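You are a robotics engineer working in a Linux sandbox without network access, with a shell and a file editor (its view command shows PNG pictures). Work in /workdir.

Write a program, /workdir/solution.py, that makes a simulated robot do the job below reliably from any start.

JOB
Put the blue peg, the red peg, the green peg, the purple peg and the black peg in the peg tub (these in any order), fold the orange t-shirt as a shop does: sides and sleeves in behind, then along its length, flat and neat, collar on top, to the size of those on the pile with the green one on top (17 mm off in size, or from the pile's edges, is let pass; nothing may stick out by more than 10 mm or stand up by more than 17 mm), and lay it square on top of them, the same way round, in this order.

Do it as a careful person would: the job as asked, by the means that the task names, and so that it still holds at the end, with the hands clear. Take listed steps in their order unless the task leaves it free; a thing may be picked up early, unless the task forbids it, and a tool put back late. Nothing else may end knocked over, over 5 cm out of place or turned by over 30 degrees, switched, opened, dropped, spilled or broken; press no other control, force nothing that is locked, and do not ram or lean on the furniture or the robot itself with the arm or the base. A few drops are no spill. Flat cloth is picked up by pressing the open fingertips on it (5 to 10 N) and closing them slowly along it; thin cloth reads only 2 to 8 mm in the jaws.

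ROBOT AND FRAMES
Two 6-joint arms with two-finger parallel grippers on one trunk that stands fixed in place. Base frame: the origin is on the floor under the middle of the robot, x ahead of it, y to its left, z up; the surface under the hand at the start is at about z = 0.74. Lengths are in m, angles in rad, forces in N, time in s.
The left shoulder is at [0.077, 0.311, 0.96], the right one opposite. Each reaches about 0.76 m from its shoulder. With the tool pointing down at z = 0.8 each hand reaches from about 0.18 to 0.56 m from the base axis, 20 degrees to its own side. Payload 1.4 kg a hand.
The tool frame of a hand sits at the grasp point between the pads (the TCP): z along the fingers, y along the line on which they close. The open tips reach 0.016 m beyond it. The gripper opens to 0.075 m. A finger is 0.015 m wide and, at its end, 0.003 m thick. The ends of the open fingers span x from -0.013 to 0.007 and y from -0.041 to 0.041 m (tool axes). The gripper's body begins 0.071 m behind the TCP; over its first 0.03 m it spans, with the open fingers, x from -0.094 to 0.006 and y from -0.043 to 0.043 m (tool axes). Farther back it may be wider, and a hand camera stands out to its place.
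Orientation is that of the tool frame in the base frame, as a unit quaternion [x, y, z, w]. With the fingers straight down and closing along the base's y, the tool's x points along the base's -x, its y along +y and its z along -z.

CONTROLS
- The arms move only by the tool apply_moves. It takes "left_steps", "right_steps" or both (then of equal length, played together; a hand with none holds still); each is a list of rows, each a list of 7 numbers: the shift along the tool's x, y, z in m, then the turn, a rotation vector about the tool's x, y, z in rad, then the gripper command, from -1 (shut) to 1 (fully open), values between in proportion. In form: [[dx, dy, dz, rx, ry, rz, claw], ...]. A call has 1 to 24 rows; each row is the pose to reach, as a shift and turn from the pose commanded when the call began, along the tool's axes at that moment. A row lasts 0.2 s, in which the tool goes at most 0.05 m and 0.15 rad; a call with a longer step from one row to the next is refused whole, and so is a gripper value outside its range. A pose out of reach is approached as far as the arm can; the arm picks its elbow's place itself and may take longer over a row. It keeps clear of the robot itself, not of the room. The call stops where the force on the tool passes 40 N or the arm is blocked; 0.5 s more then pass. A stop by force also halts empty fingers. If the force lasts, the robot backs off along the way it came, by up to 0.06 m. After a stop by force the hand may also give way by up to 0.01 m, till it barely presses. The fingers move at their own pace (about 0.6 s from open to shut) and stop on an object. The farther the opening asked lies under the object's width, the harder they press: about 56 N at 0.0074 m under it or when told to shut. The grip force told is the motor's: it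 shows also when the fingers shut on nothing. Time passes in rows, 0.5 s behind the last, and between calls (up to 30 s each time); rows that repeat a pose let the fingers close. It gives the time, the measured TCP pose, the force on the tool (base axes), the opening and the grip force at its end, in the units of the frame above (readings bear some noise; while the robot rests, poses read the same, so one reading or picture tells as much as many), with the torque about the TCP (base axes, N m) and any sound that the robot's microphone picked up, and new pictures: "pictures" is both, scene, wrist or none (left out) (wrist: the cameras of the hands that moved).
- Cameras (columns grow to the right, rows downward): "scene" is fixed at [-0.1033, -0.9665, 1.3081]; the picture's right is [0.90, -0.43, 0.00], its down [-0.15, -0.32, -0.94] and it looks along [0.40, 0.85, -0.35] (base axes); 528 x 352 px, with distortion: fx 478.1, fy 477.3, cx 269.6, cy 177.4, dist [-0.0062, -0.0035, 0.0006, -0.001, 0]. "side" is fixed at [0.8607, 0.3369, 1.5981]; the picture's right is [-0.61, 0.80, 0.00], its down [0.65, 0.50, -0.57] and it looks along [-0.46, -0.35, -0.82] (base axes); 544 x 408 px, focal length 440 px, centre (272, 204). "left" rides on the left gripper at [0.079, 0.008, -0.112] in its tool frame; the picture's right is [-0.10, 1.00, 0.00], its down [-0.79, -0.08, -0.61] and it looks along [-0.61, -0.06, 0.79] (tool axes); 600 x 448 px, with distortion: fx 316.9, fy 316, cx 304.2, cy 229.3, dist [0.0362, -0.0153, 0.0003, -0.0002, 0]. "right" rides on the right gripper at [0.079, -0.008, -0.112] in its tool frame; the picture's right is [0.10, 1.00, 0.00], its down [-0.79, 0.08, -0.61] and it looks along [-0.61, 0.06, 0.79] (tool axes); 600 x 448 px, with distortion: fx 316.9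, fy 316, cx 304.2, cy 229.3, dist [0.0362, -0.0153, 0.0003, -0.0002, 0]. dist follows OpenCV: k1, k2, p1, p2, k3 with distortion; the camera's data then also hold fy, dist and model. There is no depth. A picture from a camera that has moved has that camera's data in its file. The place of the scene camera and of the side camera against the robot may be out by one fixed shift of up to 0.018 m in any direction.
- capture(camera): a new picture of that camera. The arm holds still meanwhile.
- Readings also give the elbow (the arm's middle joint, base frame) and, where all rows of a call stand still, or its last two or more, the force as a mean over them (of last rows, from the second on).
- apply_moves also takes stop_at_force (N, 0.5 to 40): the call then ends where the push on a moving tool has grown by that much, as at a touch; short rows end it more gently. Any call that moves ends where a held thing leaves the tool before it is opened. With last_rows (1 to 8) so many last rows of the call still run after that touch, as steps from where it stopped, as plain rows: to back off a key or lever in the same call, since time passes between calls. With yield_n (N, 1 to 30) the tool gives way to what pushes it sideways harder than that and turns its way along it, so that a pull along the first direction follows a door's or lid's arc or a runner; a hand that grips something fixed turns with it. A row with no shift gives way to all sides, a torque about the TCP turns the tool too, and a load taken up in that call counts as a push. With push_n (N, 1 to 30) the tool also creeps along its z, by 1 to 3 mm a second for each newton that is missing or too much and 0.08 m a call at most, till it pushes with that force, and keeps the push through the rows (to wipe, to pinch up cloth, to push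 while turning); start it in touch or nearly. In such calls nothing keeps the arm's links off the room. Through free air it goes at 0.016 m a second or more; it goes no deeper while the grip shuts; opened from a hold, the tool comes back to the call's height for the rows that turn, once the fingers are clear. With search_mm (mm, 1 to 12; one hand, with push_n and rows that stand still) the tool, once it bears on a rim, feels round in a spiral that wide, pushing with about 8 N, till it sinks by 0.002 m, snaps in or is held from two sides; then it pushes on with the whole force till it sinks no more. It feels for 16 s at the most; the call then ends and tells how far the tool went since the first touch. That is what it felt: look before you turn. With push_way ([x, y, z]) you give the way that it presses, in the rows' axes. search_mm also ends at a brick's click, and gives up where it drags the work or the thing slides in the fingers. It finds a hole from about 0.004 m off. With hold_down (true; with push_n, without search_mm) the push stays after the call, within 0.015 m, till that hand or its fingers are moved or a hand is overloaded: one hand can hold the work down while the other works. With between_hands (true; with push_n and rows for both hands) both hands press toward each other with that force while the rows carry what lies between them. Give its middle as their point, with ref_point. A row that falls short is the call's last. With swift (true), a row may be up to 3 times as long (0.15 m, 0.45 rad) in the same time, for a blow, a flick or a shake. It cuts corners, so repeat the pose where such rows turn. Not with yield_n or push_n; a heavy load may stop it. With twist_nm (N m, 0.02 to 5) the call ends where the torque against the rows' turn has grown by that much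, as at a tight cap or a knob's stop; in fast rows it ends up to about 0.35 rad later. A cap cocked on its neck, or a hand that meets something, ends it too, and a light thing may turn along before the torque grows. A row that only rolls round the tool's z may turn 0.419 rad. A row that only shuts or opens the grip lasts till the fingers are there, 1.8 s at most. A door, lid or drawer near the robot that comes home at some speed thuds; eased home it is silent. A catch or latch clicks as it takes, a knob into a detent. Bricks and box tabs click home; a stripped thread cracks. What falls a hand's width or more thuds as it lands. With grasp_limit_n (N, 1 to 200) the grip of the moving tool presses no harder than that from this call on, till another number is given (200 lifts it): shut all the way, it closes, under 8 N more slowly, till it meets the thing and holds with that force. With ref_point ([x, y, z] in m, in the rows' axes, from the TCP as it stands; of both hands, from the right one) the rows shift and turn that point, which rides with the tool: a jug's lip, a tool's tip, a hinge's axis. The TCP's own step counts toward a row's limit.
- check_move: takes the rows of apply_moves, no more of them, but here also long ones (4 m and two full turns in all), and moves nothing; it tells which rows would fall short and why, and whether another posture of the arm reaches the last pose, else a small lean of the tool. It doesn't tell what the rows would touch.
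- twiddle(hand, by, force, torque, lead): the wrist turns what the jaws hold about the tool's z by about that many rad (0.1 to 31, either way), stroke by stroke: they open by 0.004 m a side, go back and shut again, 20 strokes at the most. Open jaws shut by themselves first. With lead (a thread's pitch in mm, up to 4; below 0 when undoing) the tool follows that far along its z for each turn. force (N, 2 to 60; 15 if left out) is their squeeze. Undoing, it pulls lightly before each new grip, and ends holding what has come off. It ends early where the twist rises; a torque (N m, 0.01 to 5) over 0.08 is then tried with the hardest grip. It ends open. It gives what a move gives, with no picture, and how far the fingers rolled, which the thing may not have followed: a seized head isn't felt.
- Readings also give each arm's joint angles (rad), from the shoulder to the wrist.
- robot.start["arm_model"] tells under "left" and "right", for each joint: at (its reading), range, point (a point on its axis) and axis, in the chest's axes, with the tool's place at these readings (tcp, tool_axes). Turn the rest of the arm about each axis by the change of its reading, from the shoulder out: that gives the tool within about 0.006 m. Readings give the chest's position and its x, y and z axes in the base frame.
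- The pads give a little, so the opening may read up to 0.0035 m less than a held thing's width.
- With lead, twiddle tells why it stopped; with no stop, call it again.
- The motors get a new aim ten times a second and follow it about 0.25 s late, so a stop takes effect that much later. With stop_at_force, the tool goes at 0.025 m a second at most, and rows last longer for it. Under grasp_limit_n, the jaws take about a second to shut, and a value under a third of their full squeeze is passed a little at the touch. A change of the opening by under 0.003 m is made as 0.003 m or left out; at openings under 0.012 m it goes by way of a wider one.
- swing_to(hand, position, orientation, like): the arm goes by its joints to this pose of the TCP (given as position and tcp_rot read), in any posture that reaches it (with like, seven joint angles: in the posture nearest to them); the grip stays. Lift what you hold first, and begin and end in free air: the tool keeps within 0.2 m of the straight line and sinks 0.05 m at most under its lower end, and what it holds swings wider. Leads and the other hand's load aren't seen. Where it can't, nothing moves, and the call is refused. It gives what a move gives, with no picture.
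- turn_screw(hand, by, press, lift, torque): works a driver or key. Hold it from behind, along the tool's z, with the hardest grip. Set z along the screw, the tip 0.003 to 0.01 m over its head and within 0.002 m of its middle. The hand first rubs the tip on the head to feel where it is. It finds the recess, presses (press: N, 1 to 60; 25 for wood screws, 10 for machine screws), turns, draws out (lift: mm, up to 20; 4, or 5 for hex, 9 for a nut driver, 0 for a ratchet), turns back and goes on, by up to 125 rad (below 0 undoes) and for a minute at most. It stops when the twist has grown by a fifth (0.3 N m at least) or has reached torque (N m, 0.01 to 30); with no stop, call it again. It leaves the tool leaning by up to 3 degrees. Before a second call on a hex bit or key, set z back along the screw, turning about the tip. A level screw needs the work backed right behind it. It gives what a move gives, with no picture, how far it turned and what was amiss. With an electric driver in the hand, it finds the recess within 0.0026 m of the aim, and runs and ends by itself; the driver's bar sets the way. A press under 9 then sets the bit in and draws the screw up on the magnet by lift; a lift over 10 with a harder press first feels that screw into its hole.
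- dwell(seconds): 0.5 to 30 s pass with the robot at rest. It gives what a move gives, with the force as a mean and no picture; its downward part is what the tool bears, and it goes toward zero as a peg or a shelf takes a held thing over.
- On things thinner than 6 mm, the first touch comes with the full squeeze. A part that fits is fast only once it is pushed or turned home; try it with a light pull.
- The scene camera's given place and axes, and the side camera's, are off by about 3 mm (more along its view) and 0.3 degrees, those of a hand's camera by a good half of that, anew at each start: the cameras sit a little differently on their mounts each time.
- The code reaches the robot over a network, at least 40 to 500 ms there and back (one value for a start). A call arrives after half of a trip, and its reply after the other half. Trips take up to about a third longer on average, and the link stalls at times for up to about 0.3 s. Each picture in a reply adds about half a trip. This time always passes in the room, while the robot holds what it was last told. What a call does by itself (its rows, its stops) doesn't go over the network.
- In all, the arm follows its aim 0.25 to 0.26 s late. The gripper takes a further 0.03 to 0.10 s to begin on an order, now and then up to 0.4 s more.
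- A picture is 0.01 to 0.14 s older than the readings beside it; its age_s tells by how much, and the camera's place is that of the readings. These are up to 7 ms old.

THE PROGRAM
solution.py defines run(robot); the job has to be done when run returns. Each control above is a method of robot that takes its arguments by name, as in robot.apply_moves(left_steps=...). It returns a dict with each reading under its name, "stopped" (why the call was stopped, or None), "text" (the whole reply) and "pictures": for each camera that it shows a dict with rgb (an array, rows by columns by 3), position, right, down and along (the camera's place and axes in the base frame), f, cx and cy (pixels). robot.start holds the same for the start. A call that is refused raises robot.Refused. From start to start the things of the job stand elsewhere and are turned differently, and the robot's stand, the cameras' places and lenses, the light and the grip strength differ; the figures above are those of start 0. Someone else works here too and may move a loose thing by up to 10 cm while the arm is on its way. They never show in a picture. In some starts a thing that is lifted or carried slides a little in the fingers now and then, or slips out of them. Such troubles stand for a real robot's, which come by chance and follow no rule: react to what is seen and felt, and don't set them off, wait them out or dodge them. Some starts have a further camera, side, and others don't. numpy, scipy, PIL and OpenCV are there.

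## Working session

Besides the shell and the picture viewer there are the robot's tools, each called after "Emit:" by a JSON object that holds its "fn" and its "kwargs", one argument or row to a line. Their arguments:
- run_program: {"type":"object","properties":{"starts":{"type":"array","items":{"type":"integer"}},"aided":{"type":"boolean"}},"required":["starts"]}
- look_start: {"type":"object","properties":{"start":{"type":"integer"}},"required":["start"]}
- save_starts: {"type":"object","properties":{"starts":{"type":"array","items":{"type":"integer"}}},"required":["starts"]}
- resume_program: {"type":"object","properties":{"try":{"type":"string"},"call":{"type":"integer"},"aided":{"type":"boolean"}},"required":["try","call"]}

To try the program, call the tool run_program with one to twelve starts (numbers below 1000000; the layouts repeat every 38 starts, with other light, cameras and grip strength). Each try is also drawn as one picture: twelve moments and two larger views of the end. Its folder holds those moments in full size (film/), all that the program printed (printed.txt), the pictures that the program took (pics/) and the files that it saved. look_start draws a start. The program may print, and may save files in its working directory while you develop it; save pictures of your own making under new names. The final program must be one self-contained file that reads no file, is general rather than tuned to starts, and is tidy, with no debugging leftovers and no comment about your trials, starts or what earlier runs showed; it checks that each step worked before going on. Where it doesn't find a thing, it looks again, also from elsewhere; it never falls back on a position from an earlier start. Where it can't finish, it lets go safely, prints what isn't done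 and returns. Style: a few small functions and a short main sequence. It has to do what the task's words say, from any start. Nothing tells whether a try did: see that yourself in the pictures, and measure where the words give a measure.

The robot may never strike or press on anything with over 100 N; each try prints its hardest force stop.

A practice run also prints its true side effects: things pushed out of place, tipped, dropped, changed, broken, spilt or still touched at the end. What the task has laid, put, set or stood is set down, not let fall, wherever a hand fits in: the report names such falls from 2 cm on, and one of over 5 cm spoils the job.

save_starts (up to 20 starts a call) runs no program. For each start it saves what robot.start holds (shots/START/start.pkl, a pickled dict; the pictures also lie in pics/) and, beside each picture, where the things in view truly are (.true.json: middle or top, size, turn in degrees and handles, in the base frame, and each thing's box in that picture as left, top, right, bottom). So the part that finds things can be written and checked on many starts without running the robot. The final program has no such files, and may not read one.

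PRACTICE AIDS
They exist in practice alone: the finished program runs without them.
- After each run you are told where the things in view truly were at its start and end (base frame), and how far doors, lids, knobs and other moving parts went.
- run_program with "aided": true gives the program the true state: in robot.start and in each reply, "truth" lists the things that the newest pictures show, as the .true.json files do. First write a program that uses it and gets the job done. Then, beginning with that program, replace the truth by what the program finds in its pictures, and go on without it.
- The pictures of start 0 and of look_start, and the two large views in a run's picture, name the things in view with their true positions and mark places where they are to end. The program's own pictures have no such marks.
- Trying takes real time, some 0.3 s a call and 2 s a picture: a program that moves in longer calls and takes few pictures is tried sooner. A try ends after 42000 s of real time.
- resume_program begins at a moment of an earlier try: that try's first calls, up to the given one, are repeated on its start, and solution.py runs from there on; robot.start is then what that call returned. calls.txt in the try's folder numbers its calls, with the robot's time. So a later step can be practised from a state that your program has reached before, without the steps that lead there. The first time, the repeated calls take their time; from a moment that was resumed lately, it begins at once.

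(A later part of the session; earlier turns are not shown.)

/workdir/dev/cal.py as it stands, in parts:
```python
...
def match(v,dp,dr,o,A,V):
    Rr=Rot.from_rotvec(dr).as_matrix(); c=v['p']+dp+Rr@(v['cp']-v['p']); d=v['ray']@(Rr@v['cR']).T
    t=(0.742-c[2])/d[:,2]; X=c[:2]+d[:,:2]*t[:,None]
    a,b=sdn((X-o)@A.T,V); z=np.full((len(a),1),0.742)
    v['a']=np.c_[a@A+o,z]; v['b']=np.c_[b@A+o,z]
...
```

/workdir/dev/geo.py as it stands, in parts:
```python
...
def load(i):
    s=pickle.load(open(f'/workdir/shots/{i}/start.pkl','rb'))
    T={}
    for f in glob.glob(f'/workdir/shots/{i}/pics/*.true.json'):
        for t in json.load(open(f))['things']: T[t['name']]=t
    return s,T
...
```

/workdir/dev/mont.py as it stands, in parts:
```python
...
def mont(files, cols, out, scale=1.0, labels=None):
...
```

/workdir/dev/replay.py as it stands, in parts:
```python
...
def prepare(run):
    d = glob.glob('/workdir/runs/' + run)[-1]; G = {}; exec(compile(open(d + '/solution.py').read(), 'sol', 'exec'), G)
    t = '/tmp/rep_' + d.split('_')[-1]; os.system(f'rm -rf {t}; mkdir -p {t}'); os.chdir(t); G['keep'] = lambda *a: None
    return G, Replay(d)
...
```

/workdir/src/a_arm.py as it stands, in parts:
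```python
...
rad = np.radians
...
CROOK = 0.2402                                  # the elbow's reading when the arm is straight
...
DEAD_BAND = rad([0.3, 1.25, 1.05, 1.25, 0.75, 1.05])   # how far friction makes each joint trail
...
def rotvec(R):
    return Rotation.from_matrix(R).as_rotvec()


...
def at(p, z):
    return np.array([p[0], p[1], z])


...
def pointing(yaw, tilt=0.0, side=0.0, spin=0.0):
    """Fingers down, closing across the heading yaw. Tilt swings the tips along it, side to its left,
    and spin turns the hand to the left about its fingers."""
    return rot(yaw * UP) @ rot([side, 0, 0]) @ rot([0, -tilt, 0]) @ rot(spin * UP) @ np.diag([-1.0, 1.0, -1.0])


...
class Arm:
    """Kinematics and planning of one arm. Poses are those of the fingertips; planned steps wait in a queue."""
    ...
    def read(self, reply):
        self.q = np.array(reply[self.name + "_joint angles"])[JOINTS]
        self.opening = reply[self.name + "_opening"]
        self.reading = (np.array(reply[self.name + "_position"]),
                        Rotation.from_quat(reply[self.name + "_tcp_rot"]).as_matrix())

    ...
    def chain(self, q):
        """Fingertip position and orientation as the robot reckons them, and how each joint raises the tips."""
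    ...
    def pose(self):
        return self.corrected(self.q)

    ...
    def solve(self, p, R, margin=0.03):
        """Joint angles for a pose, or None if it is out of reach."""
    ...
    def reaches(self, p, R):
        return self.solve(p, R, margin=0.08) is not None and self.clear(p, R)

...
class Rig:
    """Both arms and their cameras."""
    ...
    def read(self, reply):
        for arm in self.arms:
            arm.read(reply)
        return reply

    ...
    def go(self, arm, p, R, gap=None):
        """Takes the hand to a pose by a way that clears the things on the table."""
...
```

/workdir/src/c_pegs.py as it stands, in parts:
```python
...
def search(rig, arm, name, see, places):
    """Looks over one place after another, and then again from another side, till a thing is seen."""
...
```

View /workdir/dev/a.png

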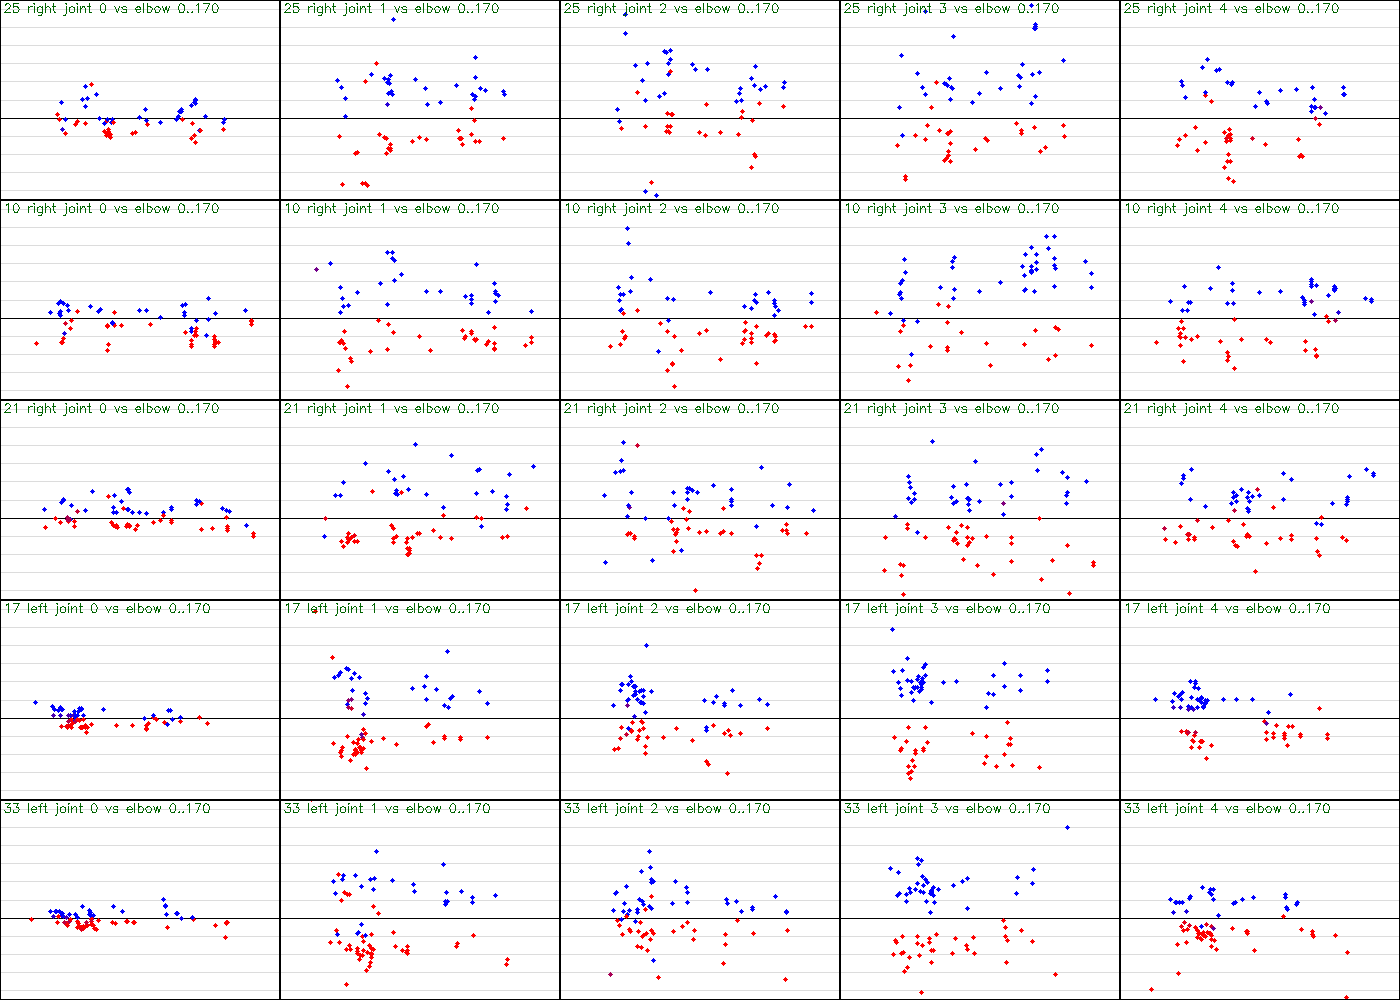

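```bash
cd /workdir; cat > dev/r4.py <<'E'
import pickle,sys,numpy as np
exec(open('src/a_arm.py').read()+open('src/b_see.py').read()); np.set_printoptions(precision=2,suppress=True,linewidth=200)
def jac(a,q):
    t,R,_=a.chain(q); J=[]
    for j in range(6):
        d=np.zeros(6); d[j]=1e-5; t2,R2,_=a.chain(q+d); J.append(np.r_[t2-t,rotvec(R2@R.T)]/1e-5)
    return t,np.array(J).T
for s in (25,10,21,17,33,34,0,1):
  st,log=pickle.load(open('runs/013_start%d/log.pkl'%s,'rb'))
  for arm in ('right','left'):
    a=Arm(st,arm,{}); A=[d for d in pickle.load(open('/tmp/D_013_start%d.pkl'%s,'rb')) if d['arm']==arm]
    seg=np.cumsum([not d['ok'] for d in A]); X=[];Y=[];S=[]
    for d,k in zip(A,seg):
        if not(d['ok'] and d['press']==0 and d['z']>0.752 and d['q'][2]>0.8): continue
        t,J=jac(a,d['q']); M=np.eye(6); M[:3,3:]=-np.cross(np.eye(3),t-[0.4,0,0.85]).T*-1*-1
        M[:3,3:]=np.array([np.cross(e,t-[0.4,0,0.85]) for e in np.eye(3)]).T
        B=np.zeros((6,6*(seg[-1]+1))); B[:,6*k:6*k+6]=np.linalg.solve(J,M)
        X.append(np.c_[np.diag(-d['trail']),np.diag(d['lift']),B]); Y.append(d['q']-d['H'][-1]); S.append(k)
    X=np.array(X);Y=np.array(Y); out=[]
    for n in (6,12,X.shape[2]):
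        A_=X[:,:,:n].reshape(-1,n); w=np.linalg.lstsq(np.r_[A_,1e-3*np.eye(n)],np.r_[Y.ravel(),np.zeros(n)],rcond=None)[0]; out.append(np.degrees((Y-(A_@w).reshape(-1,6)).std(0)))
    print(s,arm,len(Y),'syncs',seg[-1],'rms',out[0],out[2],'db',np.degrees(w[:6]))
    for k in sorted(set(S)):
        if S.count(k)>5: print('      seg',k,S.count(k),'mm',w[12+6*k:15+6*k]*1e3,'deg',np.degrees(w[15+6*k:18+6*k]))
E
python3 dev/r4.py; python3 - <<'E'
import pickle
st,log=pickle.load(open('/workdir/runs/013_start25/log.pkl','rb'))
print(st['text'][:1500] if 'text' in st else st.keys())
for i,(n,k,r) in enumerate(log):
    if r.get('stopped') or 'out of reach' in r.get('text',''): print(i+1,r['text'][:420].replace('\n',' | '))
E
```

```text
25 right 55 syncs 1 rms [0.57 1.2  1.69 1.3  0.92 0.52] [0.22 0.51 0.52 0.59 0.59 0.41] db [0.34 1.38 0.83 1.55 1.19 1.05]
      seg 0 42 mm [-4.8  -2.37 -3.55] deg [ 0.04  1.35 -0.52]
      seg 1 13 mm [-0.94  4.02 -1.1 ] deg [-0.73  1.71 -0.14]
25 left 49 syncs 4 rms [0.33 0.61 1.19 1.04 0.54 1.17] [0.18 0.46 0.32 0.76 0.29 0.37] db [0.25 1.17 0.86 1.54 0.77 0.98]
      seg 0 23 mm [-0.92  0.74 -2.99] deg [0.19 0.42 0.02]
      seg 2 15 mm [ 0.9  -1.52 -2.4 ] deg [-0.44  1.1   1.29]
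      seg 3 6 mm [ 11.1  -13.31   2.63] deg [-1.46 -1.47 -2.05]
10 right 50 syncs 1 rms [0.55 0.73 0.85 1.   0.62 0.5 ] [0.37 0.54 0.54 0.81 0.37 0.53] db [0.41 1.32 0.85 1.65 1.17 1.09]
      seg 0 33 mm [-1.77 -4.1  -1.49] deg [-0.18  1.1  -0.43]
      seg 1 17 mm [-0.13  0.87  1.61] deg [ 0.08 -0.05 -0.17]
10 left 51 syncs 2 rms [0.31 0.7  0.93 0.8  0.48 0.46] [0.26 0.58 0.71 0.75 0.43 0.4 ] db [0.29 1.36 0.92 1.62 0.98 1.07]
      seg 0 15 mm [ 0.12  1.08 -0.22] deg [ 0.1  -0.04  0.2 ]
      seg 1 15 mm [ 0.89  4.31 -4.22] deg [0.8  0.64 0.56]
      seg 2 21 mm [-2.27  1.49  1.46] deg [ 0.33  0.17 -0.21]
21 right 57 syncs 2 rms [0.47 0.94 1.17 1.06 0.77 0.58] [0.17 0.53 0.47 0.58 0.42 0.36] db [0.42 1.35 0.84 1.44 0.99 0.98]
      seg 0 32 mm [0.12 0.29 1.19] deg [ 0.06 -0.11 -0.  ]
      seg 1 11 mm [ -3.23  -2.52 -11.12] deg [-1.41 -0.23  0.71]
      seg 2 14 mm [2.36 6.09 3.11] deg [0.29 0.62 0.3 ]
21 left 62 syncs 2 rms [0.17 0.64 1.01 0.67 0.25 0.63] [0.16 0.5  0.47 0.62 0.22 0.43] db [0.2  1.32 1.07 1.85 1.2  0.91]
      seg 0 55 mm [-0.34  0.04 -0.85] deg [0.06 0.17 0.03]
      seg 1 6 mm [  9.38 -13.51   4.4 ] deg [-1.8  -1.14 -0.92]
17 right 48 syncs 1 rms [0.33 1.29 1.13 0.86 0.78 0.44] [0.18 0.46 0.42 0.46 0.42 0.43] db [0.29 1.35 0.95 1.53 1.21 1.07]
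      seg 0 34 mm [-1.73  0.16 -1.02] deg [0.02 0.3  0.07]
      seg 1 14 mm [ 1.11  3.96 -5.29] deg [-0.64  1.46 -0.15]
17 left 46 syncs 2 rms [0.23 0.64 0.79 0.88 0.45 0.61] [0.19 0.43 0.35 0.59 0.4  0.42] db [0.26 1.19 0.94 1.86 0.94 0.75]
      seg 0 40 mm [ 0.04  0.35 -2.14] deg [ 0.25  0.19 -0.02]
33 right 63 syncs 1 rms [0.22 1.08 1.36 1.14 0.75 0.39] [0.18 0.58 0.48 0.54 0.42 0.34] db [0.31 1.36 0.92 1.7  1.   1.12]
      seg 0 51 mm [-0.76  0.37 -0.02] deg [0.08 0.28 0.06]
      seg 1 12 mm [4.55 4.34 7.89] deg [ 0.85  1.72 -0.78]
33 left 59 syncs 2 rms [0.23 0.99 1.18 1.89 1.48 0.66] [0.24 0.74 0.85 1.69 1.45 0.54] db [0.32 1.31 1.   2.16 1.29 1.04]
      seg 0 53 mm [-2.63  1.21  4.7 ] deg [-0.13  0.21 -0.04]
34 right 55 syncs 1 rms [0.33 0.97 0.86 0.76 0.67 0.48] [0.15 0.4  0.36 0.5  0.35 0.44] db [0.33 1.46 0.78 1.27 1.22 0.92]
      seg 0 47 mm [-0.41  0.24  1.24] deg [ 0.08  0.09 -0.01]
      seg 1 8 mm [-0.36  4.22 -8.18] deg [-0.63  1.74  0.03]
34 left 51 syncs 2 rms [0.19 0.54 0.74 0.84 0.29 0.51] [0.18 0.46 0.41 0.75 0.22 0.29] db [0.34 1.26 0.81 1.66 0.99 0.91]
      seg 0 46 mm [0.86 0.24 0.14] deg [-0.01 -0.06  0.02]
0 right 48 syncs 1 rms [0.16 0.55 0.5  0.53 0.58 0.49] [0.16 0.31 0.34 0.49 0.35 0.35] db [0.33 1.45 0.96 1.4  1.   1.17]
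      seg 0 45 mm [-0.93  0.68 -0.77] deg [0.04 0.2  0.03]
0 left 48 syncs 2 rms [0.52 0.47 0.95 0.92 0.41 0.84] [0.25 0.45 0.41 0.72 0.28 0.36] db [0.27 1.31 0.86 1.9  0.86 0.94]
      seg 0 41 mm [0.39 1.24 0.28] deg [ 0.1  -0.06  0.11]
      seg 1 6 mm [ 10.29 -13.18   3.68] deg [-2.   -1.56 -1.85]
1 right 49 syncs 5 rms [0.18 0.39 0.44 0.83 0.36 0.47] [0.18 0.36 0.43 0.6  0.31 0.46] db [0.33 1.23 0.88 1.42 1.08 1.04]
      seg 0 43 mm [-0.37 -0.12 -1.13] deg [-0.05  0.21  0.02]
1 left 57 syncs 6 rms [0.15 0.53 0.59 0.72 0.28 0.6 ] [0.15 0.45 0.43 0.66 0.24 0.4 ] db [0.35 1.16 0.96 1.69 0.83 1.  ]
      seg 0 48 mm [-0.67  0.16 -2.36] deg [0.14 0.25 0.03]
t: 0.0
left_position: [0.2289, 0.4982, 0.9886]
left_tcp_rot: [-0.007, 1.0, 0.004, -0.005]
left_contact_force: [-0.3, 0.1, 0.3]
left_wrist_torque: [0.03, 0.04, 0.02]
left_opening: 0.0749
left_gripper_force: 0.1
left_joint angles: [-0.744, 0.073, 0.0, 1.717, 1.353, 1.585, -0.73]
left_elbow: [0.0889, 0.3269, 1.223]
right_position: [0.2717, -0.0395, 0.9534]
right_tcp_rot: [-0.01, 1.0, 0.001, 0.011]
right_contact_force: [0.6, 0.5, -0.2]
right_wrist_torque: [0.0, -0.02, 0.0]
right_opening: 0.0749
right_gripper_force: 0.0
right_joint angles: [0.803, 0.347, 0.0, 1.517, 1.26, 1.585, 0.784]
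right_elbow: [0.136, -0.2211, 1.208]
chest position: [0.0002, -0.0, 0.9602]
chest axes: [[1.0, -0.0004, 0.0], [0.0004, 1.0, 0.0], [0.0, 0.0, 1.0]]
64 t: 120.5 | left_position: [0.3276, 0.1958, 0.7512] | left_tcp_rot: [0.038, 0.958, -0.003, 0.284] | left_contact_force: [-2.2, -3.3, 2.9] | left_mean force: [-7.92, 0.76, 19.58] | left_wrist_torque: [0.08, -0.04, 0.07] | left_opening: 0.0409 | left_gripper_force: 0.1 | left_joint angles: [0.449, 0.318, 0.0, 2.669, -0.384, 1.784, 0.311] | left_elbow: [0.152, 0.255, 1.211] | right_position: [0.2687, -0.4209, 1.0149] | right_tcp_rot: [-0.008,
76 t: 140.8 | left_position: [0.3374, 0.1563, 1.0076] | left_tcp_rot: [0.192, 0.981, 0.035, -0.005] | left_contact_force: [-4.3, 2.3, -2.0] | left_wrist_torque: [-0.03, -0.04, -0.05] | left_opening: 0.0749 | left_gripper_force: 0.2 | left_joint angles: [0.497, 0.363, 0.0, 1.29, 1.517, 1.635, 0.11] | left_elbow: [0.1599, 0.246, 1.2072] | left hand out of reach, approached as far as the arm can: row 14 (row 14: joint 4 at its end (1 is at 
206 t: 347.8 | left_position: [0.3675, 0.0809, 0.933] | left_tcp_rot: [0.411, 0.904, -0.061, 0.101] | left_contact_force: [-4.2, 2.8, -1.8] | left_wrist_torque: [0.09, 0.08, 0.05] | left_opening: 0.0749 | left_gripper_force: 0.0 | left_joint angles: [0.609, 0.37, 0.0, 1.557, 0.991, 1.489, -0.234] | left_elbow: [0.155, 0.2341, 1.2059] | left hand out of reach, approached as far as the arm can: row 8 (row 8: the arm would meet the other arm
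230 t: 373.0 | left_position: [0.4917, -0.1146, 0.7688] | left_tcp_rot: [0.571, 0.717, -0.349, 0.193] | left_contact_force: [0.5, -1.3, -0.3] | left_wrist_torque: [0.04, 0.01, 0.06] | left_opening: 0.0206 | left_gripper_force: 0.0 | left_joint angles: [0.609, 1.506, 0.0, 0.298, 0.908, 0.846, -0.571] | left_elbow: [0.2919, 0.1379, 0.977] | left hand out of reach, approached as far as the arm can: row 3 (row 3: the arm is stretched; short b
```

```bash
cd /workdir; python3 - <<'E'
import pickle,glob,re,collections
C=collections.Counter()
for d in sorted(glob.glob('/workdir/runs/01[34]*')):
    st,log=pickle.load(open(d+'/log.pkl','rb'))
    for i,(n,k,r) in enumerate(log):
        for line in r.get('text','').split('\n'):
            if not re.match(r'(t|left_[a-z_ ]+|right_[a-z_ ]+|chest [a-z]+):',line) and line.strip():
                key=re.sub(r'[-\d.]+','#',line)[:330]; C[key]+=1
for k,v in C.most_common(40): print(v,k)
E
cat > dev/r5.py <<'E'
import pickle,sys,numpy as np
exec(open('src/a_arm.py').read()+open('src/b_see.py').read()); np.set_printoptions(precision=1,suppress=True,linewidth=200)
s,arm=int(sys.argv[1]),sys.argv[2]
st,log=pickle.load(open('runs/013_start%d/log.pkl'%s,'rb')); a=Arm(st,arm,{})
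for d in [d for d in pickle.load(open('/tmp/D_013_start%d.pkl'%s,'rb')) if d['arm']==arm][:int(sys.argv[3])]:
    t0,R0,_=a.chain(d['H'][-1]); t1,R1,_=a.chain(d['q']+DEAD_BAND*d['trail'])
    print(d['i'],d['ok'],'mm',(t1-t0)*1e3,'deg',np.degrees(rotvec(R1@R0.T)),'cmd',np.degrees(d['H'][-1]).round(0),'minmargin',np.degrees(np.minimum(d['H']-a.limits[:,0],a.limits[:,1]-d['H']).min(0)).round(0))
E
python3 dev/r5.py 25 right 16
```

```text
1133 right joints allow a turn about the tool's z of: [#, #]
1079 left joints allow a turn about the tool's z of: [#, #]
935 taken
658 stops so far: #, the hardest at # N
10 left hand out of reach, approached as far as the arm can: row # (row #: the arm would meet the other arm; short by # m and # rad)
8 left hand out of reach, approached as far as the arm can: row # (row #: the arm is stretched; short by # m and # rad)
6 stopped in row # (right hand): the force on the tool passed its limit at # N (the readings are from after the stop); the commanded pose is now the measured one
5 stopped in row # (left hand): the force on the tool passed its limit at # N (the readings are from after the stop); the commanded pose is now the measured one
3 right hand out of reach, approached as far as the arm can: row # (row #: the arm would meet the robot's body; short by # m and # rad)
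2 left hand out of reach, approached as far as the arm can: row # (row #: the arm would meet the robot's body; short by # m and # rad)
1 stopped in row # (right hand): the held thing left the tool; the commanded pose is now the measured one
1 left hand out of reach, approached as far as the arm can: row # (row #: the arm can't take that pose from this posture; short by # m and # rad)
1 left hand out of reach, approached as far as the arm can: row # (row #: joint # at its end (# is at the shoulder); short by # m and # rad)
1 right hand out of reach, approached as far as the arm can: row # (row #: joint # at its end (# is at the shoulder); short by # m and # rad)
2 True mm [-2.8  2.2 -3.6] deg [ 0.5  0.4 -1.1] cmd [ 31.  13.  90.  81. 114. -57.] minmargin [128. 100.  67.   7.  64.  61.]
5 True mm [-2.5 -2.9 -3.2] deg [-0.5  0.4  0.5] cmd [-15.  18.  86.  78.  66.  53.] minmargin [133. 100.  61.   1.  64.  65.]
7 True mm [-4.7  3.1 -0.2] deg [ 1.3  1.3 -0.1] cmd [-29.  19. 109.  67.  74.  48.] minmargin [119.  99.  57.  12.  67.  68.]
9 True mm [7.5 2.6 4.2] deg [ 0.2 -1.6  0.2] cmd [-9. 61. 36. 67. 91. -1.] minmargin [121.  57.  19.  21.  73.  75.]
11 True mm [-0.6  7.  -4.4] deg [0.5 0.3 0.9] cmd [27. 52. 34. 73. 93. -5.] minmargin [143.  61.  17.  15.  85. 113.]
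13 True mm [-4.7 -1.5 -0.4] deg [-0.3  1.2  0.3] cmd [43. 53. 66. 78. 94. -8.] minmargin [130.  64.  21.   4.  84. 110.]
15 True mm [-4.8 -3.2  0.8] deg [-0.6  0.5 -0.3] cmd [-25.  -2.  98.  78.  89. -27.] minmargin [123.  68.  44.   4.  84.  91.]
113 True mm [-7.6 -3.6 -5.6] deg [-0.6  2.1 -0.1] cmd [-50.  30.  59.  83.  70.  38.] minmargin [98. 88. 42.  5. 68. 80.]
115 True mm [-5.6 -0.8 -6. ] deg [ 1.2  1.5 -0.9] cmd [-40.  18.  67.  78.  83.  11.] minmargin [101.  93.  46.   8.  73.  88.]
117 True mm [-9.9 -2.1 -4.6] deg [-0.8  1.9  0.7] cmd [ -4.  -0. 117.  68.  70.  75.] minmargin [112.  88.  49.  11.  68.  43.]
120 True mm [-5.1 -0.9 -6.5] deg [ 0.9  2.  -1.1] cmd [ 44.  30.  62.  80. 116. -45.] minmargin [129.  88.  45.   5.  62.  52.]
123 True mm [-5.7 -5.4 -8.3] deg [-1.1  1.5  0.1] cmd [-4. 29. 68. 77. 66. 76.] minmargin [132.  85.  39.   1.  64.  42.]
125 True mm [-19.8  -3.7 -10.5] deg [ 0.5  3.2 -0.6] cmd [-2. 56. 65. 60. 93. -7.] minmargin [144.  62.  37.  11.  68.  52.]
126 True mm [-16.8  -3.1  -8.6] deg [ 0.5  2.2 -0.3] cmd [-2. 59. 67. 55. 93. -7.] minmargin [146.  59.  49.  30.  85. 111.]
127 True mm [-11.1  -3.   -4.6] deg [ 0.5  1.6 -0.3] cmd [-2. 59. 64. 56. 93. -7.] minmargin [146.  59.  47.  32.  85. 111.]
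128 True mm [-9.3 -3.9 -6.3] deg [ 0.2  1.  -0.3] cmd [-2. 59. 63. 58. 93. -7.] minmargin [146.  59.  46.  30.  85. 111.]
```

```bash
cd /workdir; cat > dev/r6.py <<'E'
import pickle,sys,numpy as np
exec(open('src/a_arm.py').read()+open('src/b_see.py').read()); np.set_printoptions(precision=2,suppress=True,linewidth=200)
R=[]
for s in (0,1,10,11,17,21,24,25,27,33,34,35):
  st,log=pickle.load(open('runs/013_start%d/log.pkl'%s,'rb')); A=pickle.load(open('/tmp/D_013_start%d.pkl'%s,'rb'))
  stop=min([i+1 for i,l in enumerate(log) if l[2].get('stopped')]+[999])
  for arm in ('right','left'):
    a=Arm(st,arm,{}); prev=None
    for d in A:
        if d['arm']!=arm: continue
        if not d['ok'] or d['i']>=stop: break
        if d['press']==0 and d['z']>0.752:
            q=d['q']; l1=np.sin(q[1]); l2=np.sin(q[1]+q[2]-CROOK); l3=np.sin(q[1]+q[2]+q[3])
            d.update(s=s,prev=prev,e=np.degrees(q-d['H'][-1]),g=np.array([l1,l2,l3]),moved=np.degrees(np.abs(d['q']-d['q0']))); R.append(d); prev=d
        else: prev=None
print(len(R))
E_=np.array([d['e'] for d in R]);T=np.array([d['trail'] for d in R]);Gv=np.array([d['g'] for d in R]);M=np.array([d['moved'] for d in R])
last=np.array([np.degrees(np.abs(d['H'][-1]-d['H'][max(-2,-len(d['H']))])) for d in R]); S=np.array([d['s']*2+(d['arm']=='left') for d in R]); Q=np.array([d['q'] for d in R])
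res=np.zeros_like(E_)
for j in range(6):
    ok=(np.abs(T[:,j])>0.99)&(M[:,j]>0.5)&(Q[:,2]>0.6); t=T[:,j:j+1]; o=[]
    for X in (t,np.c_[t,np.ones(len(t))],np.c_[t,np.ones(len(t)),Gv],np.c_[t,np.ones(len(t)),Gv,Gv*t],np.c_[t,np.ones(len(t)),Gv,Gv*t,t*np.minimum(last[:,j:j+1],6)]):
        w=np.linalg.lstsq(X[ok],E_[ok,j],rcond=None)[0]; r=E_[:,j]-X@w; o.append(r[ok].std())
        if X.shape[1]==2: res[:,j]=r; w2=w
    per=np.array([(-(E_[:,j]*T[:,j])[ok&(S==k)]).mean() for k in sorted(set(S))])
    print(j,ok.sum(),np.array(o),w2,'full',w,'per-start db sd %.2f'%per.std())
for d,r in zip(R,res): d['res']=r
for j in range(6):
    P=np.array([(d['prev']['res'][j],d['res'][j]) for d in R if d['prev'] is not None and abs(d['prev']['trail'][j]-d['trail'][j])<0.1 and d['moved'].max()<20 and d['moved'][j]>0.3 and d['prev']['moved'][j]>0.5])
    print(j,len(P),'sd',P.std(0),'corr %.2f'%np.corrcoef(P.T)[0,1],'slope %.2f'%np.polyfit(*P.T,1)[0])
E
python3 dev/r6.py
```

```text
1046
0 538 [0.21 0.21 0.21 0.2  0.19] [-0.32  0.02] full [-0.44 -0.03 -0.03  0.08 -0.07  0.34 -0.16 -0.08  0.05] per-start db sd 0.10
1 763 [0.63 0.63 0.61 0.57 0.57] [-1.46  0.05] full [-1.06  0.09  0.06  0.06 -0.2  -0.73 -0.09 -0.12  0.04] per-start db sd 0.18
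2 772 [0.64 0.64 0.63 0.62 0.62] [-0.99  0.27] full [-0.34  0.07  0.23  0.01  0.19  0.06 -0.56 -0.04 -0.05] per-start db sd 0.17
3 892 [0.73 0.73 0.72 0.68 0.51] [-1.69 -0.01] full [-2.06  0.01 -0.05  0.01 -0.08 -0.12  1.2  -0.82 -0.21] per-start db sd 0.34
4 521 [0.52 0.52 0.51 0.51 0.46] [-1.25  0.  ] full [-1.73 -0.89  0.    0.95 -0.01 -0.11  0.82 -0.01 -0.16] per-start db sd 0.13
5 522 [0.49 0.49 0.48 0.45 0.31] [-1.26  0.03] full [-0.75  0.   -0.19  0.13  0.01 -0.08 -0.06  0.07 -0.15] per-start db sd 0.15
0 39 sd [0.29 0.24] corr 0.62 slope 0.52
1 105 sd [0.53 0.8 ] corr 0.05 slope 0.08
2 78 sd [0.74 0.72] corr 0.51 slope 0.49
3 200 sd [0.65 0.65] corr 0.40 slope 0.41
4 69 sd [1.03 0.49] corr 0.01 slope 0.01
5 48 sd [0.4  0.51] corr 0.38 slope 0.48
```

```bash
cd /workdir; cat > dev/r7.py <<'E'
import sys; sys.path.insert(0,'/workdir/dev'); from replay import *
G,rb=prepare(sys.argv[1]); ims=[]; fs=G['fit_shirt']
def draw(pic,pose):
    x0,y0=pose[0]+0.52,pose[1]+0.3; res=0.0018
    im=G['ortho'](pic,0.744,(x0-0.58,x0),(y0-0.6,y0),res); P=G['placed'](pose,G['OUTLINE'])
    cv2.polylines(im,[np.int32(np.c_[(y0-P[:,1])/res,(x0-P[:,0])/res])],True,(255,0,0),1); return cv2.resize(im,(334,322))
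def f2(pics,shirt,arm=None,beyond=-1.0):
    r=fs(pics,shirt,arm,beyond)
    if arm is None: ims.append((rb.i,[draw(p,r[0]) for p in pics])); print(rb.i,r,beyond)
    return r
G['fit_shirt']=f2; ss=G['see_strip']
def s2(rig,guess):
    look=G['Rig'].look; got=[]
    G['Rig'].look=lambda s,a:(got.append(look(s,a)),got[-1])[1]
    ss(rig,guess); ims.append((rb.i,[draw(got[0],guess)])); raise Done
G['see_strip']=s2; go(G,rb)
cv2.imwrite('/tmp/refit_%s.png'%sys.argv[1],np.hstack([ims[-3][1][0],*ims[-2][1],ims[-1][1][0]]))
E
(for s in 25 34; do python3 dev/r7.py 013_start$s; done & for s in 21 17; do python3 dev/r7.py 013_start$s; done; wait) >/dev/null; python3 -c "
import cv2,numpy as np
cv2.imwrite('dev/a.png',np.vstack([cv2.imread('/tmp/refit_013_start%d.png'%s) for s in (25,34,21,17)]))"
```

```text
(no output)
```

View /workdir/dev/a.png

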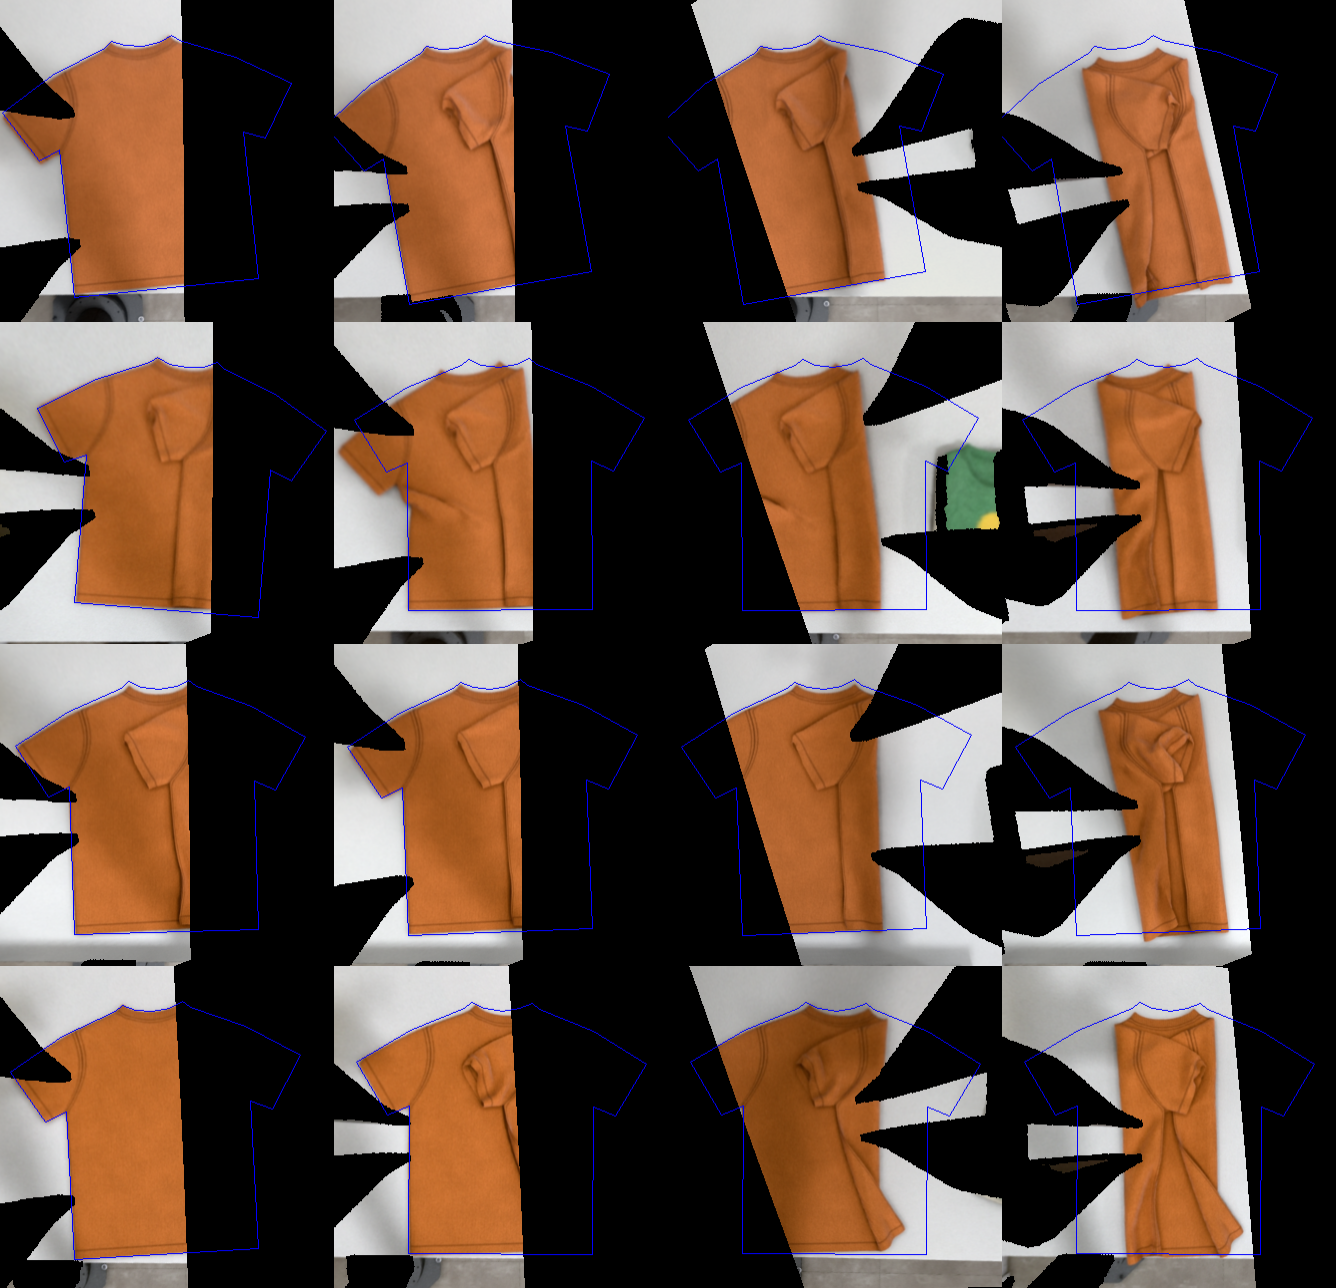

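```bash
cd /workdir; python3 - <<'E'
import sys,glob; sys.path.insert(0,'dev'); from mont import mont
F=[];L=[]
for s in (10,24,11,34):
    f=sorted(glob.glob('runs/013_start%d/s*.jpg'%s)); i=[k for k,x in enumerate(f) if 'collar' in x][0]
    for x in f[i-2:i-1]+f[i:i+4]: F.append(x); L.append('%d %s'%(s,x.split('/')[-1]))
mont(F,5,'dev/a.png',0.5,L)
E
```

```text
(no output)
```

View /workdir/dev/a.png

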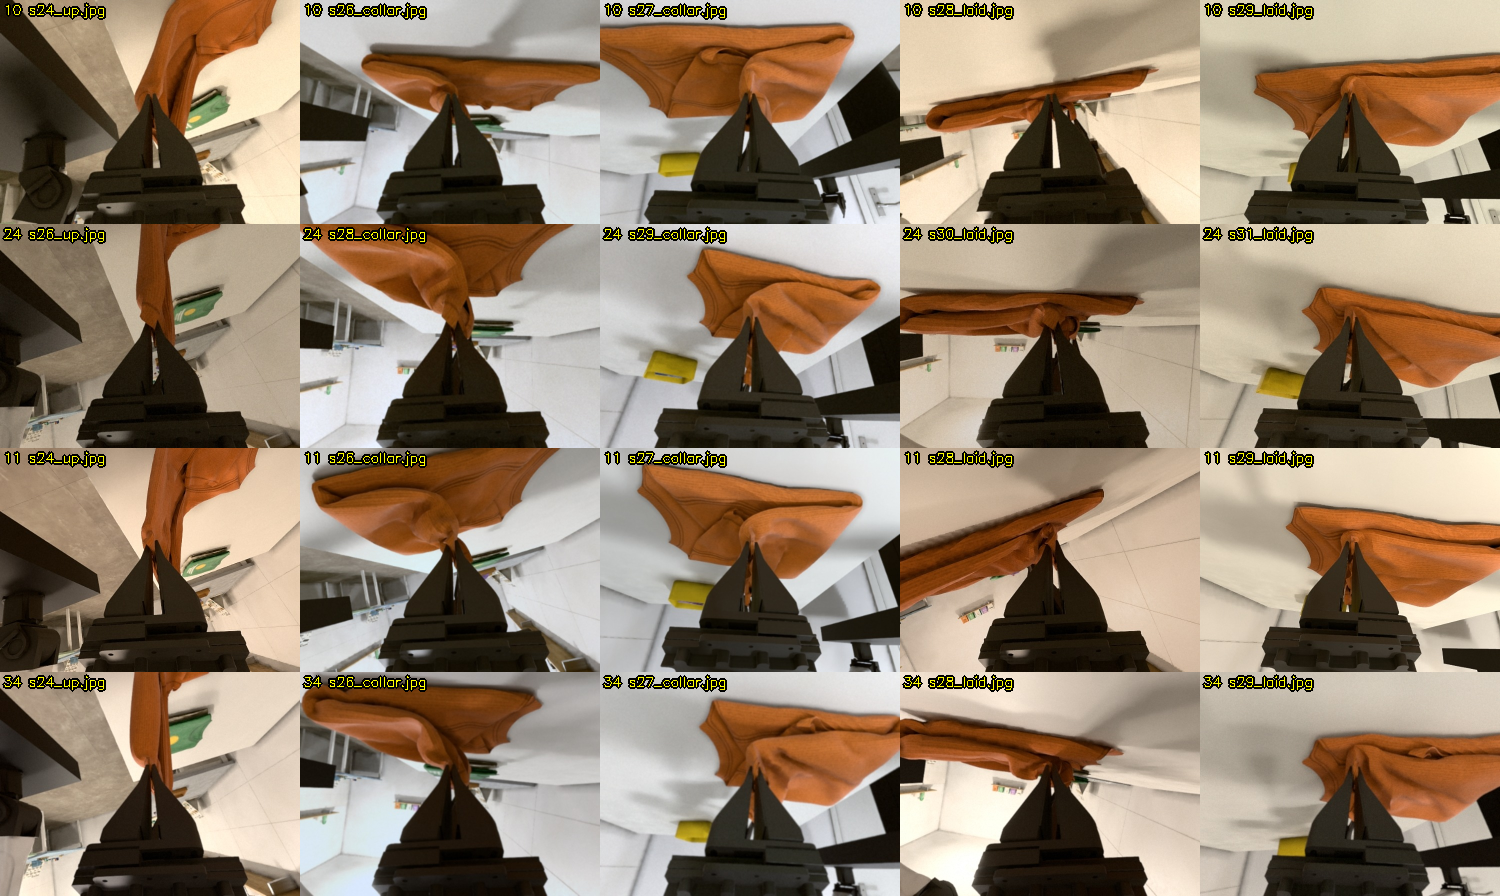

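```bash
cd /workdir; python3 - <<'E'
import pickle,glob,re,numpy as np
np.set_printoptions(precision=3,suppress=True,linewidth=200)
st,log=pickle.load(open('runs/014_start35/log.pkl','rb'))
for i,(n,k,r) in enumerate(log):
    c=i+230
    if c in (230,238,242,258,267,270,278,283,284,285,290,296,303):
        T={t['name']:t for t in r.get('truth',[])}; o=T.get('orange t-shirt',{}); g=T.get('folded green t-shirt',{}); cr=T.get('folded cream t-shirt',{})
        print(c,n,np.array(o.get('corners',[]))[...,:2].ravel() if o else '',o.get('neck'),o.get('top_z'),'G',g.get('centre',[])[:2],g.get('yaw'),cr.get('centre',[])[:2],cr.get('yaw'))
for d in sorted(glob.glob('runs/013*')):
    m=re.search(r'#(\d+) pile \[(.*)\]',open(d+'/dev.txt').read()); p=np.array(m.group(2).split(),float)
    log=pickle.load(open(d+'/log.pkl','rb'))[1]; T={t['name']:t for t in log[int(m.group(1))-1][2]['truth']}; g=T['folded green t-shirt']; c=T.get('folded cream t-shirt') or [t for n,t in T.items() if 'folded' in n and 'green' not in n][0]
    h=np.radians(g['yaw']+90); e=p[:2]-g['centre'][:2]
    print(d[-7:],p,'err u,v',np.array([e@[np.cos(h),np.sin(h)],e@[-np.sin(h),np.cos(h)]])*1e3,'deg %.1f'%np.degrees(p[2]-h),'lower',np.array(c['centre'][:2])-g['centre'][:2],c['yaw']-g['yaw'],g['size'],len([n for n in T if 'folded' in n]))
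E
grep -l "left the tool" runs/*/dev.txt; python3 - <<'E'
import pickle
exec(open('/workdir/src/a_arm.py').read()+open('/workdir/src/b_see.py').read())
class R: start=pickle.load(open('/workdir/shots/35/start.pkl','rb'))
rig=Rig(R); a=rig.right
for p,h in (((0.42,-0.165),0),((0.42,-0.165),10),((0.39,-0.165),20),((0.33,-0.2),10),((0.30,-0.25),10),((0.45,-0.35),0),((0.48,-0.41),-15),((0.55,-0.55),-15),((0.54,-0.685),0),((0.52,-0.685),-20),((0.57,-0.69),20),((0.37,-0.69),-15)):
    print(p,h,'normal',[t for t in range(0,60,5) if a.reaches(at(p,0.753),pointing(rad(h-90),rad(t)))],'turned',[t for t in range(0,60,5) if a.reaches(at(p,0.753),pointing(rad(h+90),rad(-t)))])
print(np.degrees(a.limits))
E
```

```text
230 apply_moves [ 0.615 -0.306  0.63  -0.123  0.419 -0.116  0.419 -0.293] [0.631, -0.205, 0.742] 0.783 G [] None [] None
238 apply_moves [ 0.309 -0.126  0.522 -0.105  0.495  0.069  0.3    0.057] [0.297, -0.045, 0.742] 0.777 G [] None [] None
242 capture [ 0.308 -0.125  0.523 -0.105  0.497  0.07   0.3    0.058] [0.297, -0.044, 0.742] 0.779 G [] None [] None
258 capture [ 0.308 -0.125  0.523 -0.105  0.497  0.07   0.3    0.058] [0.297, -0.044, 0.742] 0.779 G [0.426, -0.267] -91.0 [0.425, -0.266] -94.0
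267 apply_moves [ 0.311 -0.126  0.527 -0.098  0.496  0.071  0.3    0.057] [0.298, -0.045, 0.742] 0.778 G [0.426, -0.267] -91.0 [0.425, -0.266] -94.0
270 apply_moves [ 0.319 -0.119  0.515 -0.1    0.478  0.073  0.313  0.064] [0.309, -0.038, 0.742] 0.779 G [0.426, -0.267] -91.0 [0.425, -0.266] -94.0
278 capture [ 0.462 -0.332  0.555 -0.323  0.535 -0.169  0.501 -0.156] [0.53, -0.227, 0.784] 0.991 G [0.426, -0.267] -91.0 [] None
283 apply_moves [ 0.509 -0.341  0.508 -0.157  0.341 -0.175  0.33  -0.349] [0.518, -0.243, 0.785] 0.828 G [0.426, -0.266] -90.0 [0.425, -0.266] -94.0
284 capture [ 0.509 -0.341  0.508 -0.157  0.341 -0.175  0.33  -0.349] [0.518, -0.243, 0.785] 0.828 G [0.426, -0.266] -90.0 [0.425, -0.266] -94.0
285 capture [ 0.509 -0.341  0.508 -0.157  0.341 -0.175  0.33  -0.349] [0.518, -0.243, 0.785] 0.828 G [0.426, -0.266] -90.0 [0.425, -0.266] -94.0
290 capture [ 0.509 -0.341  0.509 -0.157  0.303 -0.183  0.307 -0.34 ] [0.519, -0.243, 0.784] 0.819 G [0.426, -0.266] -90.0 [0.425, -0.266] -94.0
296 apply_moves [ 0.507 -0.339  0.51  -0.16   0.303 -0.183  0.309 -0.34 ] [0.514, -0.245, 0.783] 0.819 G [0.426, -0.266] -90.0 [0.425, -0.266] -94.0
303 capture [ 0.393 -0.641  0.592 -0.63   0.578 -0.442  0.381 -0.481] [0.594, -0.534, 0.783] 0.816 G [0.506, -0.557] -87.0 [0.505, -0.555] -91.0
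_start0 [ 0.537 -0.682 -0.197] err u,v [-12.495  -0.114] deg 1.7 lower [-0.002  0.001] -2.0 [0.189, 0.229, 0.021] 2
_start1 [ 0.417 -0.582 -0.491] err u,v [-3.043  3.592] deg -0.1 lower [-0.002  0.009] -3.0 [0.189, 0.229, 0.021] 2
start10 [ 0.451 -0.619  0.434] err u,v [-7.162 -5.868] deg 1.9 lower [-0.003  0.002] -2.0 [0.189, 0.229, 0.021] 2
start11 [ 0.548 -0.791 -0.268] err u,v [-13.066 -11.029] deg 0.7 lower [-0.001  0.004] -3.0 [0.189, 0.229, 0.021] 2
start17 [ 0.489 -0.701 -0.221] err u,v [-8.684 -2.371] deg 1.3 lower [-0.002  0.002] -3.0 [0.189, 0.229, 0.021] 2
start21 [ 0.406 -0.573 -0.155] err u,v [-7.78  -3.098] deg 1.1 lower [-0.002 -0.001] -2.0 [0.189, 0.229, 0.021] 2
start24 [ 0.585 -0.637 -0.029] err u,v [-10.848  -1.27 ] deg 1.3 lower [-0.002  0.   ] -3.0 [0.189, 0.229, 0.021] 2
start25 [ 0.531 -0.62   0.611] err u,v [-7.899 -7.39 ] deg 2.0 lower [-0.004 -0.001] -2.0 [0.189, 0.229, 0.021] 2
start27 [ 0.404 -0.576  0.064] err u,v [-2.45  -7.119] deg 1.7 lower [-0.001  0.004] -2.0 [0.189, 0.229, 0.021] 2
start33 [ 0.411 -0.76  -0.226] err u,v [-10.044  -5.184] deg 1.0 lower [-0.002  0.002] -3.0 [0.189, 0.229, 0.021] 2
start34 [ 0.497 -0.5   -0.065] err u,v [-9.498 -0.363] deg 0.3 lower [-0.002  0.   ] -3.0 [0.189, 0.229, 0.021] 2
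start35 [ 0.514 -0.591  0.005] err u,v [-6.82   0.462] deg 2.3 lower [-0.002  0.001] -2.0 [0.189, 0.229, 0.021] 2
runs/006_start150/dev.txt
runs/006_start226/dev.txt
runs/013_start10/dev.txt
(0.42, -0.165) 0 normal [0, 5, 10, 15] turned [0, 5, 10, 15, 20, 25, 30, 35, 40, 45]
(0.42, -0.165) 10 normal [0, 5, 10, 15, 20, 25, 30] turned [0, 5, 10, 15, 20, 25, 30, 35, 40, 45]
(0.39, -0.165) 20 normal [0, 5, 10, 15, 20, 25, 30, 35, 40] turned [0, 5, 10, 15, 20, 25, 30, 35, 40, 45]
(0.33, -0.2) 10 normal [0, 5, 10, 15, 20, 25] turned [0, 5, 10, 15, 20, 25, 30, 35, 40, 45]
(0.3, -0.25) 10 normal [0, 5, 10, 15, 20, 25, 30, 35] turned [0, 5, 10, 15, 20, 25, 30, 35, 40, 45]
(0.45, -0.35) 0 normal [0, 5, 10, 15, 20, 25, 30, 35, 40, 45, 50] turned [0, 5, 10, 15, 20, 25, 30, 35, 40, 45]
(0.48, -0.41) -15 normal [0, 5, 10, 15, 20, 25, 30, 35, 40, 45, 50] turned [0, 5, 10, 15, 20, 25, 30, 35, 40, 45]
(0.55, -0.55) -15 normal [] turned []
(0.54, -0.685) 0 normal [45, 50] turned []
(0.52, -0.685) -20 normal [] turned []
(0.57, -0.69) 20 normal [45, 50] turned []
(0.37, -0.69) -15 normal [0, 5, 10, 15, 20, 25, 30, 35, 40, 45, 50] turned []
[[-148.0001551   173.00002258]
 [ -88.0000148   118.00008495]
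 [  17.18873385  166.15776059]
 [ -88.0000148    88.0000148 ]
 [   2.00019566  178.00022526]
 [-118.00008495  118.00008495]]
```

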